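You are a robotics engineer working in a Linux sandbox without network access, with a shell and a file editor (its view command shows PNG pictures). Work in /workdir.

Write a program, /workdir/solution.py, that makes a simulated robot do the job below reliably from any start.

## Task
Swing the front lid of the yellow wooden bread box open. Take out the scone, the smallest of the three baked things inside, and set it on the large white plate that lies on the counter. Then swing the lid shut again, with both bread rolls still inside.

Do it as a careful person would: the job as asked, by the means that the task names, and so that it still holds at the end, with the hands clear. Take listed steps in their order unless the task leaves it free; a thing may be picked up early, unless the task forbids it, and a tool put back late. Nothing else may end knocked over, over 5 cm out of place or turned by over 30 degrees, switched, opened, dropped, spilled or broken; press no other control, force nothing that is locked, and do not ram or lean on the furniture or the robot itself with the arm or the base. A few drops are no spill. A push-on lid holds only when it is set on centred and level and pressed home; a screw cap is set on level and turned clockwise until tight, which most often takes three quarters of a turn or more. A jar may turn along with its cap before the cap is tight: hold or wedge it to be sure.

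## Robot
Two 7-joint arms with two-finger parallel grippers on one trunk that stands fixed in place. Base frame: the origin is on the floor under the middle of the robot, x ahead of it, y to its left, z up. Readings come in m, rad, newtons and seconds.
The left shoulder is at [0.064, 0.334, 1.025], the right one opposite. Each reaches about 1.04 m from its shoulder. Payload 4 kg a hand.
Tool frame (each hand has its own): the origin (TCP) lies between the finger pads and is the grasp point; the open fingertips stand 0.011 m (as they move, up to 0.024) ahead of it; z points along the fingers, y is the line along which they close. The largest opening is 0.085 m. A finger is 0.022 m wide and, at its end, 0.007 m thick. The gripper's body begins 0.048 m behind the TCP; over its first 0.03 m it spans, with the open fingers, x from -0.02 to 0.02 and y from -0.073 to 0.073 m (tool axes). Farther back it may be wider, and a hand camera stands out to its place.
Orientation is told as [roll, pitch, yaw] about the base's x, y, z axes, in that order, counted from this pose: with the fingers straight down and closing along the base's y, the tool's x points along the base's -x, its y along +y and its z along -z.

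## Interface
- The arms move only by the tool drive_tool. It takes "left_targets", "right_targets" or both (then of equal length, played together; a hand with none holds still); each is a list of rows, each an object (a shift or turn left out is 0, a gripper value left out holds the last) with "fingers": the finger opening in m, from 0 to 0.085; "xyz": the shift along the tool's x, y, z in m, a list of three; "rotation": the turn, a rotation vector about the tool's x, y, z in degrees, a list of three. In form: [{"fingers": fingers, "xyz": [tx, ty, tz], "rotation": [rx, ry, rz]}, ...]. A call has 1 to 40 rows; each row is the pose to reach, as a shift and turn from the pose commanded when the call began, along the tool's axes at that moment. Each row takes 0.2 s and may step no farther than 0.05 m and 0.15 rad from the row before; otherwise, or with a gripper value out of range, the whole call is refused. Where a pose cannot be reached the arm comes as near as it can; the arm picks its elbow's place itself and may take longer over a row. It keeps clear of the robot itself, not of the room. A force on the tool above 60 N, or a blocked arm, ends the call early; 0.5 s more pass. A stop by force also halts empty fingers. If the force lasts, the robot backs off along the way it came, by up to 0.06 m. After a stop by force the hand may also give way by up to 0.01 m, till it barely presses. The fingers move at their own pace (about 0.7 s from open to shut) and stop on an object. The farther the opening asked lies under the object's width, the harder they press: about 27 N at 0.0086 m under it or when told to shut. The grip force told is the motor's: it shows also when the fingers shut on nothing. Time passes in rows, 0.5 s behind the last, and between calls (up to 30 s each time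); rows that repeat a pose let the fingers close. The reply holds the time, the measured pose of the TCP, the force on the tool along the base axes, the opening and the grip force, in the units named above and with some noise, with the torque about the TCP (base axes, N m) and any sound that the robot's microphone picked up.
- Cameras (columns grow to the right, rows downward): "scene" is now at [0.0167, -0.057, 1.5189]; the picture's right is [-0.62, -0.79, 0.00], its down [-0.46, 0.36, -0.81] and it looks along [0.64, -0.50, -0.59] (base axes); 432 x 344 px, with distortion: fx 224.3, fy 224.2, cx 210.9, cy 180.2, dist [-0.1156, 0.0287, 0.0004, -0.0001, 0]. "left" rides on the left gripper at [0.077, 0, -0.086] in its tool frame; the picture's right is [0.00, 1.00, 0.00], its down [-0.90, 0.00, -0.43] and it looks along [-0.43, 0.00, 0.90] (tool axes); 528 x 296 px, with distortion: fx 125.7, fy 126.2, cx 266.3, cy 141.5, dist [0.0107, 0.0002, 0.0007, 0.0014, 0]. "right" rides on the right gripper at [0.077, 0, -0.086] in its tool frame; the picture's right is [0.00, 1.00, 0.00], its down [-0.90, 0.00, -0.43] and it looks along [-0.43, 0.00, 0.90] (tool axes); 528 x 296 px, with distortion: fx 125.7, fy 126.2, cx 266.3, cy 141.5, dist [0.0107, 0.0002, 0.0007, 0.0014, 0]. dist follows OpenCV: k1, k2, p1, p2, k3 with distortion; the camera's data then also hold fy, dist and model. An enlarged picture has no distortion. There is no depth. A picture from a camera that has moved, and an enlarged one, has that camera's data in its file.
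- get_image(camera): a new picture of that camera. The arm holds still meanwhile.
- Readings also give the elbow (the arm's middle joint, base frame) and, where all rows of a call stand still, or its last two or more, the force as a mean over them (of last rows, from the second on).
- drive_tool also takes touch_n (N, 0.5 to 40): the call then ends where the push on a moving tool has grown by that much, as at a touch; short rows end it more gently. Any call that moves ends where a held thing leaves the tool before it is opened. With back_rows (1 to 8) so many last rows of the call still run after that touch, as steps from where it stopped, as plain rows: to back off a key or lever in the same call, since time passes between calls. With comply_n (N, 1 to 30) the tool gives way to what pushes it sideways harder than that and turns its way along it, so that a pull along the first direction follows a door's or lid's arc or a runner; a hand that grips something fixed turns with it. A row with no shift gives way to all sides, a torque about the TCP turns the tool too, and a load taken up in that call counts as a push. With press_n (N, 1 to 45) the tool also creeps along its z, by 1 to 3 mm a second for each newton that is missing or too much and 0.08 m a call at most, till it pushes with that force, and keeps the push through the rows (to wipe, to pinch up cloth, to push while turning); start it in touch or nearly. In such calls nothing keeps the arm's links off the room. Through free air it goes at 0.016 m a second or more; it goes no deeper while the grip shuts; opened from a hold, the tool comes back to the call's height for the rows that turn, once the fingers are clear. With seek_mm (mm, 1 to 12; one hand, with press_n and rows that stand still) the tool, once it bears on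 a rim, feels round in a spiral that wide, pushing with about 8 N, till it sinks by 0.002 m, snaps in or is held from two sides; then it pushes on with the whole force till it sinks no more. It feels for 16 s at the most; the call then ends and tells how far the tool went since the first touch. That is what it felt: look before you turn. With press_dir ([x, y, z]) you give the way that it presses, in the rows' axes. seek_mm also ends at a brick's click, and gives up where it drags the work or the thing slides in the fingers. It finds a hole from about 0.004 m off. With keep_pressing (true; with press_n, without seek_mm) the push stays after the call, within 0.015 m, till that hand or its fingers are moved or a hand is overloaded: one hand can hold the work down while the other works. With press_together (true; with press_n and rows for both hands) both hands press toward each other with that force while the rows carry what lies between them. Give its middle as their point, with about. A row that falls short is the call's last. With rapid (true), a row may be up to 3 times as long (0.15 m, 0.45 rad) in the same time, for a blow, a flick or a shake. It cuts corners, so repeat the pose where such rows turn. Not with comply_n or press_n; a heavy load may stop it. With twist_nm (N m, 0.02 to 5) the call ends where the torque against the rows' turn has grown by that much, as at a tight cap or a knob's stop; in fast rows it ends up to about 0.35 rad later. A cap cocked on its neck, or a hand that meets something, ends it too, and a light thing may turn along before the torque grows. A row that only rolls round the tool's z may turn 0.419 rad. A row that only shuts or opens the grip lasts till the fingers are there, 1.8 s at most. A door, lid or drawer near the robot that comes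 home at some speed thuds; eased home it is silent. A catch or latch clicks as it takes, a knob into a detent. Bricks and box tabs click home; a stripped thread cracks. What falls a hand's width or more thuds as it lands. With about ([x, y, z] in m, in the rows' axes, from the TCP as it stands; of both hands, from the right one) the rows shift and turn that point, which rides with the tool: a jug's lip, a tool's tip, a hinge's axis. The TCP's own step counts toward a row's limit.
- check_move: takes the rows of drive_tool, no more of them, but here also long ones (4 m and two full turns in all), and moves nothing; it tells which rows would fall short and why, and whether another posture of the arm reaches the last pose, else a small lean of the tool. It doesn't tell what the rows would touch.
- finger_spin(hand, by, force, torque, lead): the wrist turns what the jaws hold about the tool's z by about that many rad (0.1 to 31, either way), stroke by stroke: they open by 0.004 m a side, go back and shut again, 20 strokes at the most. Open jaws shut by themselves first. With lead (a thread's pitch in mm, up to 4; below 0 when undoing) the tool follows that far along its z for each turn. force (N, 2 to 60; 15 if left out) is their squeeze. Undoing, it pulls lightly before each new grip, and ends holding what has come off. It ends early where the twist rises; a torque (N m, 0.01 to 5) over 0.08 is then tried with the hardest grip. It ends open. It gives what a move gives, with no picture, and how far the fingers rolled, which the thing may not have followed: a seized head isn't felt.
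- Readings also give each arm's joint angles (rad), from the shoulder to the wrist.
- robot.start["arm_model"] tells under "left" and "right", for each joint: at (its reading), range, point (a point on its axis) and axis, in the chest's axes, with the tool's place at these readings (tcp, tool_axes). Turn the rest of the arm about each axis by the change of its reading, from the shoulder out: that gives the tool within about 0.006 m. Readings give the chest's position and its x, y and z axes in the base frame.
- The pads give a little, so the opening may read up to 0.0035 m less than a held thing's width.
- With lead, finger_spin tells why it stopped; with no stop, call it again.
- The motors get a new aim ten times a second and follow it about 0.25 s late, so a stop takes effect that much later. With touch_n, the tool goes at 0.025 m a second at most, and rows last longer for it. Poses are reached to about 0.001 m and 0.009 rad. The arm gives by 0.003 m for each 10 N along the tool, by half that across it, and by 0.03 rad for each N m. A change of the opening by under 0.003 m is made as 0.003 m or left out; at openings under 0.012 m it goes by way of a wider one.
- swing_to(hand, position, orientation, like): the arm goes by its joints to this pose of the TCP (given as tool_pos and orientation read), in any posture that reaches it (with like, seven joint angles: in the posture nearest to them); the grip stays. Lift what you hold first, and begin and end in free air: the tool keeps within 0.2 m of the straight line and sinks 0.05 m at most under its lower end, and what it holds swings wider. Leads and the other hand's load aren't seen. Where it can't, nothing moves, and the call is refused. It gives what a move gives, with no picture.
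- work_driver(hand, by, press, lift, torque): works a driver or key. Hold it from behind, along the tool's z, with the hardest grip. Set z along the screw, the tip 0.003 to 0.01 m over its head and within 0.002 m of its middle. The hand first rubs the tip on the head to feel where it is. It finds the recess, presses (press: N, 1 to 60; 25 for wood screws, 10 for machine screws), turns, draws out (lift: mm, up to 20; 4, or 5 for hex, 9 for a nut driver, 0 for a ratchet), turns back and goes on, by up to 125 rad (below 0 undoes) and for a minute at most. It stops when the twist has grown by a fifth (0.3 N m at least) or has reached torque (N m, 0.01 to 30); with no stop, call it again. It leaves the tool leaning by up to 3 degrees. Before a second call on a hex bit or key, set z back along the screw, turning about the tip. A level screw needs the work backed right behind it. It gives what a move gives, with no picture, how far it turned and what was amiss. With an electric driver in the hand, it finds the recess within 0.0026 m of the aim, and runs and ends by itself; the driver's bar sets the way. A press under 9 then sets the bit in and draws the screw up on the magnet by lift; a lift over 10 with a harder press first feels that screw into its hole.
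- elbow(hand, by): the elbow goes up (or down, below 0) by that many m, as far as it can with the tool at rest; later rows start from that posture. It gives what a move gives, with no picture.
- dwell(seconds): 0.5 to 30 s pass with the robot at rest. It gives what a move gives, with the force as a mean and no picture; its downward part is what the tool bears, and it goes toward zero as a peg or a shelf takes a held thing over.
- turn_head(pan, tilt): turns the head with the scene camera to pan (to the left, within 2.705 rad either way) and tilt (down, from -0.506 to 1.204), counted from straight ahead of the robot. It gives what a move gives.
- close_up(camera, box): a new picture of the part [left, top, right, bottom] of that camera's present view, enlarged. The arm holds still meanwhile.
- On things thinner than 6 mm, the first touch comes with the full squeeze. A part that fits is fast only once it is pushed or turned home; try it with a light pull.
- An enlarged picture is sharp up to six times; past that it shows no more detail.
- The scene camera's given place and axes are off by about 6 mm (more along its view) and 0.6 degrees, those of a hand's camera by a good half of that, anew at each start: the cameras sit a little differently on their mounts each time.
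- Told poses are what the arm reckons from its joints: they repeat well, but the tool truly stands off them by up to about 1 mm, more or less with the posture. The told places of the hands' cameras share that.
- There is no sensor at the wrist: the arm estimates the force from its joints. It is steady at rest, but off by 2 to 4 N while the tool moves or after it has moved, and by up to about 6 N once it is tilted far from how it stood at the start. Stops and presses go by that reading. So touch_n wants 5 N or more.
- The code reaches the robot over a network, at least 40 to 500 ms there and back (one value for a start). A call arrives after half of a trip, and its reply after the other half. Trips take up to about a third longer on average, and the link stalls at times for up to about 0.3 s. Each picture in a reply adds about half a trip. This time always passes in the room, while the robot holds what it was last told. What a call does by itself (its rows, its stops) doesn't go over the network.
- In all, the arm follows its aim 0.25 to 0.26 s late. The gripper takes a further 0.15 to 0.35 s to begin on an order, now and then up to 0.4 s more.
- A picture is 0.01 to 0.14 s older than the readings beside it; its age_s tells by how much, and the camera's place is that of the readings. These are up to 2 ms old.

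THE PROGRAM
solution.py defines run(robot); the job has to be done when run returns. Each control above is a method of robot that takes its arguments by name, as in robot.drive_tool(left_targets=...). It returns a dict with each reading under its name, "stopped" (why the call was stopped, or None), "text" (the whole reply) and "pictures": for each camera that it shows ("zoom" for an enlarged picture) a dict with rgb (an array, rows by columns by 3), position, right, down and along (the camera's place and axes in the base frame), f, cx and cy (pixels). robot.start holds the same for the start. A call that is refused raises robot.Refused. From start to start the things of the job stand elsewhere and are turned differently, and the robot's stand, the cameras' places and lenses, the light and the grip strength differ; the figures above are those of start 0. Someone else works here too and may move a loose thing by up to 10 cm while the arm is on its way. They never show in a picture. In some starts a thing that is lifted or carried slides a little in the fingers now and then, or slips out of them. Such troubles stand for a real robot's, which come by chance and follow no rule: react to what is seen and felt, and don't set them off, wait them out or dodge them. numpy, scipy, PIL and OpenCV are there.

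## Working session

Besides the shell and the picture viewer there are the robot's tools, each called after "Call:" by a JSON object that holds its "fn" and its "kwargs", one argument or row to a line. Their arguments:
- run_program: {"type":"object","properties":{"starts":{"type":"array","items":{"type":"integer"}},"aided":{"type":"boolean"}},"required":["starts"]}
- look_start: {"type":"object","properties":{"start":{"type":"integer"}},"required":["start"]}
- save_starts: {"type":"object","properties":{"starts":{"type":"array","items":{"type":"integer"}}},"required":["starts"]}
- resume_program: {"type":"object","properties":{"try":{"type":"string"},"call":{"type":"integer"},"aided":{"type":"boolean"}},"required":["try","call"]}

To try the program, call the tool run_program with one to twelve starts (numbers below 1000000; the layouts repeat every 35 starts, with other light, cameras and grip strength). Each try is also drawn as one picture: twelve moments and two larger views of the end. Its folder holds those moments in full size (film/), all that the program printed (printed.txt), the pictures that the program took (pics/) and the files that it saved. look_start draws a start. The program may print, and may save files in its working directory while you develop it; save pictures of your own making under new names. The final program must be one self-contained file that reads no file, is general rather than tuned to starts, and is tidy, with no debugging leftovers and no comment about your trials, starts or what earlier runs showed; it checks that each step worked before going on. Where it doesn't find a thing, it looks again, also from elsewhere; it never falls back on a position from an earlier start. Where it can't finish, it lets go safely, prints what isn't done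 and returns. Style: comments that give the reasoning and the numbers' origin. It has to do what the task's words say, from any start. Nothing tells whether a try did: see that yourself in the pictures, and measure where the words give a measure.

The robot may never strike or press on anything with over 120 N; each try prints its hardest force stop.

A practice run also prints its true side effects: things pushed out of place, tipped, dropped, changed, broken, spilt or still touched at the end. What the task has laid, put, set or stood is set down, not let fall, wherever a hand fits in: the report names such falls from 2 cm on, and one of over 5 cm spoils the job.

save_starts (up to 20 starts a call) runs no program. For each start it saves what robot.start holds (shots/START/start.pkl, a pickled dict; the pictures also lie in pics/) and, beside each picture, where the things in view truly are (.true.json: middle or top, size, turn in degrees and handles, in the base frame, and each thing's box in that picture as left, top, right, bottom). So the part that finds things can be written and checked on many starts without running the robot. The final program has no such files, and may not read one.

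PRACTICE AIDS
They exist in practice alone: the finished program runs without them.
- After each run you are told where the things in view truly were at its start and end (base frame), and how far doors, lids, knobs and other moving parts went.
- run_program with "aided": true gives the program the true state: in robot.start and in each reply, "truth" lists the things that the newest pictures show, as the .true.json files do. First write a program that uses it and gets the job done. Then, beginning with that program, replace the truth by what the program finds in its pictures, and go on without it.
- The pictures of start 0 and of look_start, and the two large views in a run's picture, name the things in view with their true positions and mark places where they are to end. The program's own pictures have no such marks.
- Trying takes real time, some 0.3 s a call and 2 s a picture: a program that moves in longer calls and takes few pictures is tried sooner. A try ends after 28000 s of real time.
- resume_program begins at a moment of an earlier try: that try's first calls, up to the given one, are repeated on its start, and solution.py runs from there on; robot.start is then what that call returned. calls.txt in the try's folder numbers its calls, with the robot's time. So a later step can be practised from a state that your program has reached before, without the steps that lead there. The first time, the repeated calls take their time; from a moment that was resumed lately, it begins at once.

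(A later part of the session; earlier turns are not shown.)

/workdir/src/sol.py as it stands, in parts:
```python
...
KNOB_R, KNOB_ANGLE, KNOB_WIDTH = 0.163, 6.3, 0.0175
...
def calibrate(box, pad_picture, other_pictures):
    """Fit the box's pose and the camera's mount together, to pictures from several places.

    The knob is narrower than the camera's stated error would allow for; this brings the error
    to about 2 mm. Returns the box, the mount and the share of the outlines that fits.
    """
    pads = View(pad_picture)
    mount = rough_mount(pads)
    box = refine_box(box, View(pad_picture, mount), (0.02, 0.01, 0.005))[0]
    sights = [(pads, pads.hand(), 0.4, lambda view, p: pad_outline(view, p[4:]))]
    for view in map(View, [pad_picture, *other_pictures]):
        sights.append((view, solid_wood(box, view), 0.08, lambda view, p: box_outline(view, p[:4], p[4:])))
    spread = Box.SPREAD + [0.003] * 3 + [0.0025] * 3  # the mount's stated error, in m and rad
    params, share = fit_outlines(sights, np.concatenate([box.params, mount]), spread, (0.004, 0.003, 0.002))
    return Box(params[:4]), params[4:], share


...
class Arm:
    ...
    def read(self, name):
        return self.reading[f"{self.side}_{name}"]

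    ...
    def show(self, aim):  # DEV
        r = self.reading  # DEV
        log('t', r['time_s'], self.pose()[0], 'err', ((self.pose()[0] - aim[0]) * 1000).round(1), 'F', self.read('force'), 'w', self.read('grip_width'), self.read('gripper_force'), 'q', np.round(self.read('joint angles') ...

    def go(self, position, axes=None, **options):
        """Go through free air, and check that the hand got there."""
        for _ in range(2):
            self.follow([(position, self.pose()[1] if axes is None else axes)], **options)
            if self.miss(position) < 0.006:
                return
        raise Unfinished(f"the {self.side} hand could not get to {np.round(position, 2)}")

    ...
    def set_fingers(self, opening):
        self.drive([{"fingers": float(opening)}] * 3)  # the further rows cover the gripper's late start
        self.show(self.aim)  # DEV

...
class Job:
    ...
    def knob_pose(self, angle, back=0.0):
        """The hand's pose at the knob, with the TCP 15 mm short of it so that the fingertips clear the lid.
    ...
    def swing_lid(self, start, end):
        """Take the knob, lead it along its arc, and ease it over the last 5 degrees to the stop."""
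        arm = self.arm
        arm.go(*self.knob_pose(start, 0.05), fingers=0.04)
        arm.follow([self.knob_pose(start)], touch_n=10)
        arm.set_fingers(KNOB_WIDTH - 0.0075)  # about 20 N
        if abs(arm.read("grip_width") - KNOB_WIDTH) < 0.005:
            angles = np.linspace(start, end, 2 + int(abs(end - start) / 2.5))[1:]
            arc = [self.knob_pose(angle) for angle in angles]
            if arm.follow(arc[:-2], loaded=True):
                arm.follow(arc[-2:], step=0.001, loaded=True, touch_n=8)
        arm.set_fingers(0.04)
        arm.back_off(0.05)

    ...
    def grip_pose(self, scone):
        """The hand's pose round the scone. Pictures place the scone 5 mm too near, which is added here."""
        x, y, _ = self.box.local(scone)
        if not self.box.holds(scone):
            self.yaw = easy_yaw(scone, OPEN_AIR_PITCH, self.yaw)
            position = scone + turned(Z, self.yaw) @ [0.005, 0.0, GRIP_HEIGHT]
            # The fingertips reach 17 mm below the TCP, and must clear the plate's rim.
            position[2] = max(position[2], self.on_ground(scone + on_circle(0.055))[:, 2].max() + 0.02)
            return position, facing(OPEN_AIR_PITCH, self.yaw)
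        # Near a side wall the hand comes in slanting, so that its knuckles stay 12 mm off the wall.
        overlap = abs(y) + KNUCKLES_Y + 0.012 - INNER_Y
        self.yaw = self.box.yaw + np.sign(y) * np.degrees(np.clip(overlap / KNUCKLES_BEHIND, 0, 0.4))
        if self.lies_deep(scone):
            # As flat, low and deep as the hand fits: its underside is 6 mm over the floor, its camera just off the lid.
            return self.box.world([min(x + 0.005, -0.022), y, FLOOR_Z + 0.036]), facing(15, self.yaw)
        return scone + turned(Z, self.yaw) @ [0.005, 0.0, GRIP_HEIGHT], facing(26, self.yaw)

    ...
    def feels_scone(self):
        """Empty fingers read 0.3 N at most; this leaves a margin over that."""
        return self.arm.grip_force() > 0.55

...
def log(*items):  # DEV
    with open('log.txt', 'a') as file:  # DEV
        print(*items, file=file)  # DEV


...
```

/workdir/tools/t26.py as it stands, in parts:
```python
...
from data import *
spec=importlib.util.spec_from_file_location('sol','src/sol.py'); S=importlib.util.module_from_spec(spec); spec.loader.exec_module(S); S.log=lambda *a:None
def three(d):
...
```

```bash
cd /workdir && python - <<'EOF'
s=open('src/sol.py').read()
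def rep(a,b):
    global s
    assert s.count(a)==1,(s.count(a),a)
    s=s.replace(a,b)
rep('''        arm.go(*self.knob_pose(start, 0.05), fingers=0.04)
''','''        arm, clear = self.arm, KNOB_WIDTH + 0.032  # 16 mm a side, several times the error of the box's place
        arm.go(*self.knob_pose(start, 0.05), fingers=clear)
''')
rep('''to the stop."""
        arm = self.arm
''','''to the stop."""
''')
rep("        arm.set_fingers(0.04)\n","        arm.set_fingers(clear)\n")
rep('''        """Empty fingers read 0.3 N at most; this leaves a margin over that."""
''','''        """Empty fingers read up to 0.3 N; this leaves a margin over that."""
''')
rep('''        """The hand's pose round the scone. Pictures place the scone 5 mm too near, which is added here."""
''','''        """The hand's pose round the scone, 5 mm on: its outline, seen from the front, lies that much too near."""
''')
rep('''        The knob is narrower than''' if False else '''    The knob is narrower than the camera's stated error would allow for; this brings the error
    to about 2 mm. Returns''','''    The knob is narrower than the camera's stated error would allow for; this brings the error
    to a few millimetres. Returns''')
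open('src/sol.py','w').write(s)
EOF
cat > tools/final.py <<'EOF'
import re,ast
s=''.join(l for l in open('src/sol.py') if not l.rstrip().endswith('# DEV'))
s=re.sub(r'\n{3,}(?=    )','\n\n',s)
s=re.sub(r'\n{4,}','\n\n\n',s)
ast.parse(s); open('solution.py','w').write(s)
print(len(s.split('\n')),max(map(len,s.split('\n'))),[w for w in ('DEV','log(\'','truth','show(','open(') if w in s])
EOF
python tools/final.py; python -m pyflakes solution.py 2>&1 | head; python -m pycodestyle --max-line-length=120 solution.py 2>&1 | head; diff src/sol.py solution.py | grep -v "# DEV" | grep -c '^[<>]'; sed -n '/^class Arm/,/^def easy_yaw/p' solution.py | sed -n 24,75p; sed -n '/def match_scone/,$p' solution.py
```

```text
847 120 []
python3.13: No module named pyflakes
python3.13: No module named pycodestyle
4
        """Go straight from pose to pose, by `step` and 4 rad/m of it a row. Returns whether it ran through.

        Rows count from the pose last commanded. A free arm stands there; a `loaded` one gives a
        little, so the last aim is the better guess.
        """
        path = [self.aim if loaded else self.pose()]
        for position, axes in poses:
            start, start_axes = path[-1]
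            turn = Rotation.from_matrix(start_axes.T @ axes).as_rotvec()
            count = 1 + int(max(np.linalg.norm(position - start) / step, np.linalg.norm(turn) / (4 * step)))
            path += [(start + (position - start) * k / count,
                      start_axes @ Rotation.from_rotvec(turn * k / count).as_matrix()) for k in range(1, count + 1)]
        for first in range(1, len(path), 40):
            start, start_axes = path[first - 1]
            rows = [{"xyz": ((position - start) @ start_axes).tolist(),
                     "rotation": Rotation.from_matrix(start_axes.T @ axes).as_rotvec(degrees=True).tolist(),
                     **({} if fingers is None else {"fingers": fingers})} for position, axes in path[first:first + 40]]
            if not self.drive(rows, **guard):
                self.aim = self.pose()
                return False
        self.aim = path[-1]
        return True

    def go(self, position, axes=None, **options):
        """Go through free air, and check that the hand got there."""
        for _ in range(2):
            self.follow([(position, self.pose()[1] if axes is None else axes)], **options)
            if self.miss(position) < 0.006:
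                return
        raise Unfinished(f"the {self.side} hand could not get to {np.round(position, 2)}")

    def back_off(self, distance):
        position, axes = self.pose()
        self.go(position - distance * axes[:, 2])

    def swing(self, position, axes, like):
        orientation = Rotation.from_matrix(axes @ FINGERS_DOWN).as_euler("xyz")
        self.reading = self.robot.swing_to(hand=self.side, position=position.tolist(),
                                           orientation=orientation.tolist(), like=like)
        if self.miss(position) > 0.02:
            raise Unfinished(f"the {self.side} arm could not swing to {np.round(position, 2)}")

    def set_fingers(self, opening):
        self.drive([{"fingers": float(opening)}] * 3)  # the further rows cover the gripper's late start

    def grip_force(self):
        """The middle of three readings at rest: single ones scatter by 0.3 N, and jump while the fingers move."""
        forces = []
        for _ in range(3):
            self.reading = self.robot.dwell(seconds=0.5)
            forces.append(self.read("gripper_force"))
        return np.median(forces)
    def match_scone(self, near, reach):
        """The best place for the scone within `reach`, in or before the box and clear of the rolls, and its match."""
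        feet = self.on_ground(spots_round(near, reach, 0.003))
        free = self.box.holds(feet) | (self.box.local(feet)[:, 0] < FOOT_X)
        for roll in self.rolls:
            free &= apart(feet, roll) > SCONE_WIDTH
        half = reach + SCONE_WIDTH / 2
        view = self.look(near + grid([-half, half], [-half, half], [0, BUN_HEIGHT]))
        match = match_bun(view, feet, SCONE) * free
        if match.max() < PLAINLY_BUN:
            # It may have toppled. The best of several outlines fits anything a little better, which is taken
            # off; and within the box it fits too much else.
            lying = np.max([match_bun(view, feet, SCONE, axis) for axis in SIDEWAYS], axis=0) - 0.05
            match = np.maximum(match, lying * free * ~self.box.holds(feet))
        return feet[match.argmax()], match.max()

    def see_scone(self, near):
        """The scone's foot, or None. Unless it is plainly close by it is sought widely; only close-ups are proof."""
        finds = [self.match_scone(near, 0.04)]
        if finds[0][1] < PLAINLY_BUN or apart(finds[0][0], near) > 0.03:
            finds.append(self.match_scone(self.match_scone(near, 0.2)[0], 0.04))
        scone, match = max(finds, key=lambda find: find[1])
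        return scone if match > IS_BUN else None

    def find_scone(self, near):
        """Look for the scone from here, from higher up (out from under the lid), from the front and from afar."""
        position, axes = self.arm.pose()
        x, y, z = self.box.local(position)
        stands = [(self.box.world([min(x, -0.2), y, z + 0.05]), axes),
                  (self.box.world([-0.275, 0, 0.12]), self.box.axes @ facing(20)), (LOOKOUT, facing(20))]
        while (scone := self.see_scone(near)) is None:
            if not stands:
                raise Unfinished("the scone was lost from sight")
            self.arm.go(*stands.pop(0))
        return scone

    # Handling the scone

    def lies_deep(self, scone):
        """Whether the hand's camera would meet the open lid before the pads are round the scone."""
        return self.box.holds(scone) and self.box.local(scone)[0] > -0.06

    def grip_pose(self, scone):
        """The hand's pose round the scone, 5 mm on: its outline, seen from the front, lies that much too near."""
        x, y, _ = self.box.local(scone)
        if not self.box.holds(scone):
            self.yaw = easy_yaw(scone, OPEN_AIR_PITCH, self.yaw)
            position = scone + turned(Z, self.yaw) @ [0.005, 0.0, GRIP_HEIGHT]
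            # The fingertips reach 17 mm below the TCP, and must clear the plate's rim.
            position[2] = max(position[2], self.on_ground(scone + on_circle(0.055))[:, 2].max() + 0.02)
            return position, facing(OPEN_AIR_PITCH, self.yaw)
        # Near a side wall the hand comes in slanting, so that its knuckles stay 12 mm off the wall.
        overlap = abs(y) + KNUCKLES_Y + 0.012 - INNER_Y
        self.yaw = self.box.yaw + np.sign(y) * np.degrees(np.clip(overlap / KNUCKLES_BEHIND, 0, 0.4))
        if self.lies_deep(scone):
            # As flat, low and deep as the hand fits: its underside is 6 mm over the floor, its camera just off the lid.
            return self.box.world([min(x + 0.005, -0.022), y, FLOOR_Z + 0.036]), facing(15, self.yaw)
        return scone + turned(Z, self.yaw) @ [0.005, 0.0, GRIP_HEIGHT], facing(26, self.yaw)

    def reach_round(self, scone):
        """Put the open fingers round the scone, after a last look from 9 cm off. Returns where it is."""
        for _ in range(4):
            position, axes = self.grip_pose(scone)
            self.arm.go(position - 0.09 * axes[:, 2], axes, fingers=WIDE)
            expected, scone = scone, self.find_scone(scone)
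            if apart(scone, expected) < 0.012 and self.arm.miss(position) < 0.1:
                position, axes = self.grip_pose(scone)
                self.arm.follow([(position - 0.05 * axes[:, 2], axes), (position, axes)], touch_n=8)
                return scone
        raise Unfinished("the scone does not stay in one place")

    def squeeze(self, squash):
        """Close on the scone by `squash`, and return whether it is held.

        The scone yields late, so a long stroke of the fingers would strike it with far more than the
        final squeeze: they go by their least steps. If they feel nothing at the end, the scone may lie
        on its side and be narrower. Then they go on until they feel it, and one step more.
        """
        for steps_left in range(4, -1, -1):
            self.arm.set_fingers(SCONE_WIDTH - squash + steps_left * FINGER_STEP)
        if self.feels_scone():
            return True
        for opening in np.arange(SCONE_WIDTH - squash - FINGER_STEP, BUN_HEIGHT - squash, -FINGER_STEP):
            self.arm.set_fingers(opening)
            if self.feels_scone():
                self.arm.set_fingers(opening - FINGER_STEP)
                return True
        return False

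    def feels_scone(self):
        """Empty fingers read up to 0.3 N; this leaves a margin over that."""
        return self.arm.grip_force() > 0.55

    def holding(self):
        """Whether the scone is still in the fingers: a high reading settles it, a low one is checked at rest."""
        return self.arm.read("gripper_force") > 0.9 or self.arm.grip_force() > 0.35

    def carry(self, position, axes):
        """Move the scone at 8 cm/s. A mere slide in the pads stops a call too, so the grip decides whether to go on."""
        for _ in range(5):
            self.arm.follow([(position, axes)], step=0.016)
            if not self.holding():
                self.hang = None
                return False
            if self.arm.miss(position) < 0.006:
                return True
        return False

    def draw_out_to(self, x):
        """Carry the scone level and straight back, until the TCP is at this x of the box."""
        position, axes = self.arm.pose()
        return self.carry(position - turned(Z, self.yaw) @ X * (self.box.local(position)[0] - x), axes)

    def bring_to_plate(self):
        """Carry the scone over the plate's middle, only 15 mm higher than the rim, so that a slip does no harm."""
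        position, axes = self.arm.pose()
        position[2] = self.box.counter + PLATE_RIM + 0.015 + self.hang
        if not self.carry(position, axes):
            return
        if self.box.holds(position) and not self.draw_out_to(FOOT_X - 0.06):
            return
        for _ in range(4):  # the plate is looked at again from above, and followed if it was moved
            position[:2] = self.plate[:2]
            self.yaw = easy_yaw(position, OPEN_AIR_PITCH, self.yaw)
            if not self.carry(position, facing(OPEN_AIR_PITCH, self.yaw)):
                return
            if not self.see_plate() or apart(self.plate, position) < 0.015:
                return

    def let_go(self):
        """Lower the scone, if it is held, onto what is below it; then open the fingers and draw back."""
        if self.hang is not None:
            position, axes = self.arm.pose()
            self.arm.follow([(self.on_ground(position) + self.hang * Z, axes)], step=0.004, touch_n=6)
            self.hang = None
        self.arm.set_fingers(WIDE)
        self.arm.back_off(0.09)

    def move_scone(self, scone):
        """Grip the scone once and take it as far as that grip allows. Returns where it is seen afterwards.

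        Deep in the box only the fingertips get to it. They cannot lift it safely, but they can draw
        it forward over the floor to where the whole pads fit round it.
        """
        scone = self.reach_round(scone)
        if self.lies_deep(scone):
            if self.squeeze(DRAG_SQUASH):
                self.draw_out_to(-0.095)
        elif self.squeeze(LIFT_SQUASH):
            self.hang = self.arm.pose()[0][2] - scone[2]
            self.bring_to_plate()
        near = self.arm.pose()[0]
        self.let_go()
        if not self.box.holds(near):
            self.find_plate()
        return self.find_scone(self.on_ground(near))

    def put_on_plate(self, scone):
        for _ in range(8):
            if apart(scone, self.plate) < ON_PLATE:
                self.look_pose = self.arm.pose()
                return
            scone = self.move_scone(scone)
        raise Unfinished("the scone keeps slipping")

    # The steps

    def open_lid(self):
        Arm(self.robot, "left").go(LEFT_REST, step=0.04)
        self.arm.swing(LOOKOUT, facing(20), LOOKOUT_JOINTS)
        self.set_lid(self.survey(), LID_OPEN, slack=3.0)

    def serve_scone(self):
        scone, = self.look_inside(1)
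        # The arm now hides much of the plate, so the head's first picture gives the lead.
        self.plate = search_plate(View(self.robot.start["pictures"]["scene"]), self.box.counter, None)
        if self.plate is None:
            self.find_plate()
        self.put_on_plate(scone)

    def shut_lid(self):
        self.look_inside(0)
        self.set_lid(self.look_at_lid(), -1.0, slack=2.5)  # aimed a degree past shut, so that it ends at its stop

    def check_plate(self):
        """See that the scone still stands on the plate, and put it back if not. The hand ends clear of both."""
        position, axes = self.look_pose
        self.arm.go(position + 0.03 * Z, axes)
        self.find_plate()
        self.put_on_plate(self.find_scone(self.plate))
        self.arm.go(self.arm.pose()[0] + 0.06 * Z)

    def give_up(self):
        """Leave nothing in the hand. An open hand stays where it is."""
        try:
            if self.arm.read("grip_width") < WIDE - 0.005:
                self.let_go()
        except (Unfinished, self.robot.Refused) as reason:
            print(f"The hand could not draw back ({reason}).")


def run(robot):
    job = Job(robot)
    steps = [("open the lid", job.open_lid), ("set the scone on the plate", job.serve_scone),
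             ("shut the lid", job.shut_lid), ("check the plate", job.check_plate)]
    for done, (_, step) in enumerate(steps):
        try:
            step()
        except (Unfinished, robot.Refused) as reason:
            job.give_up()
            print(f"Not done: {', '.join(name for name, _ in steps[done:])} ({reason}).")
            return
    print("Done: the scone is on the plate, and the lid is shut on both rolls.")
```

Call:
{"fn": "run_program", "kwargs": {
  "starts": [16,6,7]
}}

```text
start 16: the program ran to its end; ended at 142 s after 74 calls; force stops 0; side effects: none; picture: runs/042_start16/film.png
truly, at the start (base frame, m): bread box lid middle [0.878, -0.25, 1.016], turned to -0.0 degrees (shut 0.0, open 50.0); supper plate middle [0.64, -0.374, 0.921], turned 74.0 degrees; front right burner grate middle [0.61, 0.232, 0.932], turned -90.0 degrees; front right burner knob middle [0.442, 0.17, 0.838], turned to 0.0 degrees (shut 0.0, open 200.0); back right burner knob middle [0.442, 0.248, 0.838], turned to 0.0 degrees (shut 0.0, open 200.0)
truly, at the end (base frame, m): bread box lid middle [0.878, -0.25, 1.016], turned to -0.0 degrees (shut 0.0, open 50.0); scone middle [0.634, -0.375, 0.939], turned -81.0 degrees; supper plate middle [0.64, -0.374, 0.921], turned 74.0 degrees; left cancel key middle [0.821, -0.555, 0.955], slid to -0.0 (shut 0.0, open 0.003); corner chest top drawer middle [0.685, -0.399, 0.752], slid to 0.0 (shut 0.0, open 0.4); toast shade dial middle [0.815, -0.605, 0.96], turned to 0.0 degrees (shut 0.0, open 240.0); left toaster lever middle [0.886, -0.546, 1.046], slid to -0.0 (shut 0.0, open 0.066); right cancel key middle [0.821, -0.655, 0.955], slid to -0.0 (shut 0.0, open 0.003); front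 right burner grate middle [0.61, 0.232, 0.932], turned -90.0 degrees; back right burner knob middle [0.442, 0.248, 0.838], turned to 0.0 degrees (shut 0.0, open 200.0); toaster middle [0.925, -0.605, 1.003], turned -90.0 degrees; honey bottle middle [0.99, -0.37, 1.163], turned -90.0 degrees; right toaster lever middle [0.886, -0.664, 1.046], slid to -0.0 (shut 0.0, open 0.066); bread box middle [0.95, -0.25, 1.001], turned -90.0 degrees; front right burner knob middle [0.442, 0.17, 0.838], turned to 0.0 degrees (shut 0.0, open 200.0)
truly, parts that move: bread box lid turns from 0 (shut) to 50 (open) degrees: -0 at the start, -0 to 49.3 on the way, -0 at the end; front right burner knob turns from 0 (shut) to 200 (open) degrees: 0 at the start, 0 to 0 on the way, 0 at the end; back right burner knob turns from 0 (shut) to 200 (open) degrees: 0 at the start, 0 to 0 on the way, 0 at the end; left toaster lever slides from 0 (shut) to 66 (open) mm: -0 at the start, -0 to -0 on the way, -0 at the end; toast shade dial turns from 0 (shut) to 240 (open) degrees: 0 at the start, 0 to 0 on the way, 0 at the end; corner chest top drawer slides from 0 (shut) to 400 (open) mm: 0 at the start, 0 to 0 on the way, 0 at the end; right cancel key slides from 0 (shut) to 3 (open) mm: -0 at the start, -0 to -0 on the way, -0 at the end; left cancel key slides from 0 (shut) to 3 (open) mm: -0 at the start, -0 to -0 on the way, -0 at the end
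Done: the scone is on the plate, and the lid is shut on both rolls.

start 6: the program ran to its end; ended at 133 s after 71 calls; force stops 0; side effects: none; picture: runs/042_start6/film.png
truly, at the start (base frame, m): bread box lid middle [0.878, -0.25, 1.016], turned to -0.0 degrees (shut 0.0, open 50.0); supper plate middle [0.613, -0.284, 0.921], turned -113.0 degrees; front right burner knob middle [0.442, 0.17, 0.838], turned to 0.0 degrees (shut 0.0, open 200.0); front right burner grate middle [0.61, 0.232, 0.932], turned -90.0 degrees; back right burner knob middle [0.442, 0.248, 0.838], turned to 0.0 degrees (shut 0.0, open 200.0)
truly, at the end (base frame, m): bread box lid middle [0.878, -0.25, 1.016], turned to -0.0 degrees (shut 0.0, open 50.0); scone middle [0.617, -0.282, 0.939], turned -89.0 degrees; supper plate middle [0.613, -0.284, 0.921], turned -113.0 degrees; cabinet light switch middle [0.802, -0.23, 1.313], slid to 0.0 (shut 0.0, open 0.014); corner chest top drawer middle [0.685, -0.399, 0.752], slid to 0.0 (shut 0.0, open 0.4); front right burner grate middle [0.61, 0.232, 0.932], turned -90.0 degrees; left cancel key middle [0.822, -0.555, 0.955], slid to -0.0 (shut 0.0, open 0.003); back right burner knob middle [0.442, 0.248, 0.838], turned to 0.0 degrees (shut 0.0, open 200.0); left toaster lever middle [0.886, -0.546, 1.046], slid to -0.0 (shut 0.0, open 0.066); toast shade dial middle [0.815, -0.605, 0.96], turned to 0.0 degrees (shut 0.0, open 240.0); creamer middle [0.985, -0.215, 1.131], turned -90.0 degrees
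truly, parts that move: bread box lid turns from 0 (shut) to 50 (open) degrees: -0 at the start, -0 to 49.9 on the way, -0 at the end; front right burner knob turns from 0 (shut) to 200 (open) degrees: 0 at the start, 0 to 0 on the way, 0 at the end; back right burner knob turns from 0 (shut) to 200 (open) degrees: 0 at the start, 0 to 0 on the way, 0 at the end; cabinet light switch slides from 0 (shut) to 14 (open) mm: 0 at the start, 0 to 0 on the way, 0 at the end; left toaster lever slides from 0 (shut) to 66 (open) mm: -0 at the start, -0 to -0 on the way, -0 at the end; toast shade dial turns from 0 (shut) to 240 (open) degrees: 0 at the start, 0 to 0 on the way, 0 at the end; corner chest top drawer slides from 0 (shut) to 400 (open) mm: 0 at the start, 0 to 0 on the way, 0 at the end; left cancel key slides from 0 (shut) to 3 (open) mm: -0 at the start, -0 to -0 on the way, -0 at the end
Done: the scone is on the plate, and the lid is shut on both rolls.

start 7: the program ran to its end; ended at 119 s after 72 calls; force stops 0; side effects: none; picture: runs/042_start7/film.png
truly, at the start (base frame, m): bread box lid middle [0.878, -0.25, 1.016], turned to -0.0 degrees (shut 0.0, open 50.0); supper plate middle [0.607, -0.296, 0.921], turned -68.0 degrees; front right burner knob middle [0.442, 0.17, 0.838], turned to 0.0 degrees (shut 0.0, open 200.0); front right burner grate middle [0.61, 0.232, 0.932], turned -90.0 degrees; back right burner knob middle [0.442, 0.248, 0.838], turned to 0.0 degrees (shut 0.0, open 200.0); cabinet light switch middle [0.802, -0.23, 1.313], slid to 0.0 (shut 0.0, open 0.014)
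truly, at the end (base frame, m): bread box lid middle [0.878, -0.25, 1.016], turned to -0.0 degrees (shut 0.0, open 50.0); scone middle [0.605, -0.287, 0.939], turned -92.0 degrees; supper plate middle [0.607, -0.296, 0.921], turned -68.0 degrees; cabinet light switch middle [0.802, -0.23, 1.313], slid to 0.0 (shut 0.0, open 0.014); corner chest top drawer middle [0.685, -0.399, 0.752], slid to 0.0 (shut 0.0, open 0.4); front right burner grate middle [0.61, 0.232, 0.932], turned -90.0 degrees; left cancel key middle [0.822, -0.555, 0.955], slid to -0.0 (shut 0.0, open 0.003); back right burner knob middle [0.442, 0.248, 0.838], turned to 0.0 degrees (shut 0.0, open 200.0); front right burner knob middle [0.442, 0.17, 0.838], turned to 0.0 degrees (shut 0.0, open 200.0); left toaster lever middle [0.886, -0.546, 1.046], slid to -0.0 (shut 0.0, open 0.066)
truly, parts that move: bread box lid turns from 0 (shut) to 50 (open) degrees: -0 at the start, -0 to 49.6 on the way, -0 at the end; front right burner knob turns from 0 (shut) to 200 (open) degrees: 0 at the start, 0 to 0 on the way, 0 at the end; back right burner knob turns from 0 (shut) to 200 (open) degrees: 0 at the start, 0 to 0 on the way, 0 at the end; cabinet light switch slides from 0 (shut) to 14 (open) mm: 0 at the start, 0 to 0 on the way, 0 at the end; left toaster lever slides from 0 (shut) to 66 (open) mm: -0 at the start, -0 to -0 on the way, -0 at the end; toast shade dial turns from 0 (shut) to 240 (open) degrees: 0 at the start, 0 to 0 on the way, 0 at the end; corner chest top drawer slides from 0 (shut) to 400 (open) mm: 0 at the start, 0 to 0 on the way, 0 at the end; left cancel key slides from 0 (shut) to 3 (open) mm: -0 at the start, -0 to -0 on the way, -0 at the end
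Done: the scone is on the plate, and the lid is shut on both rolls.
```

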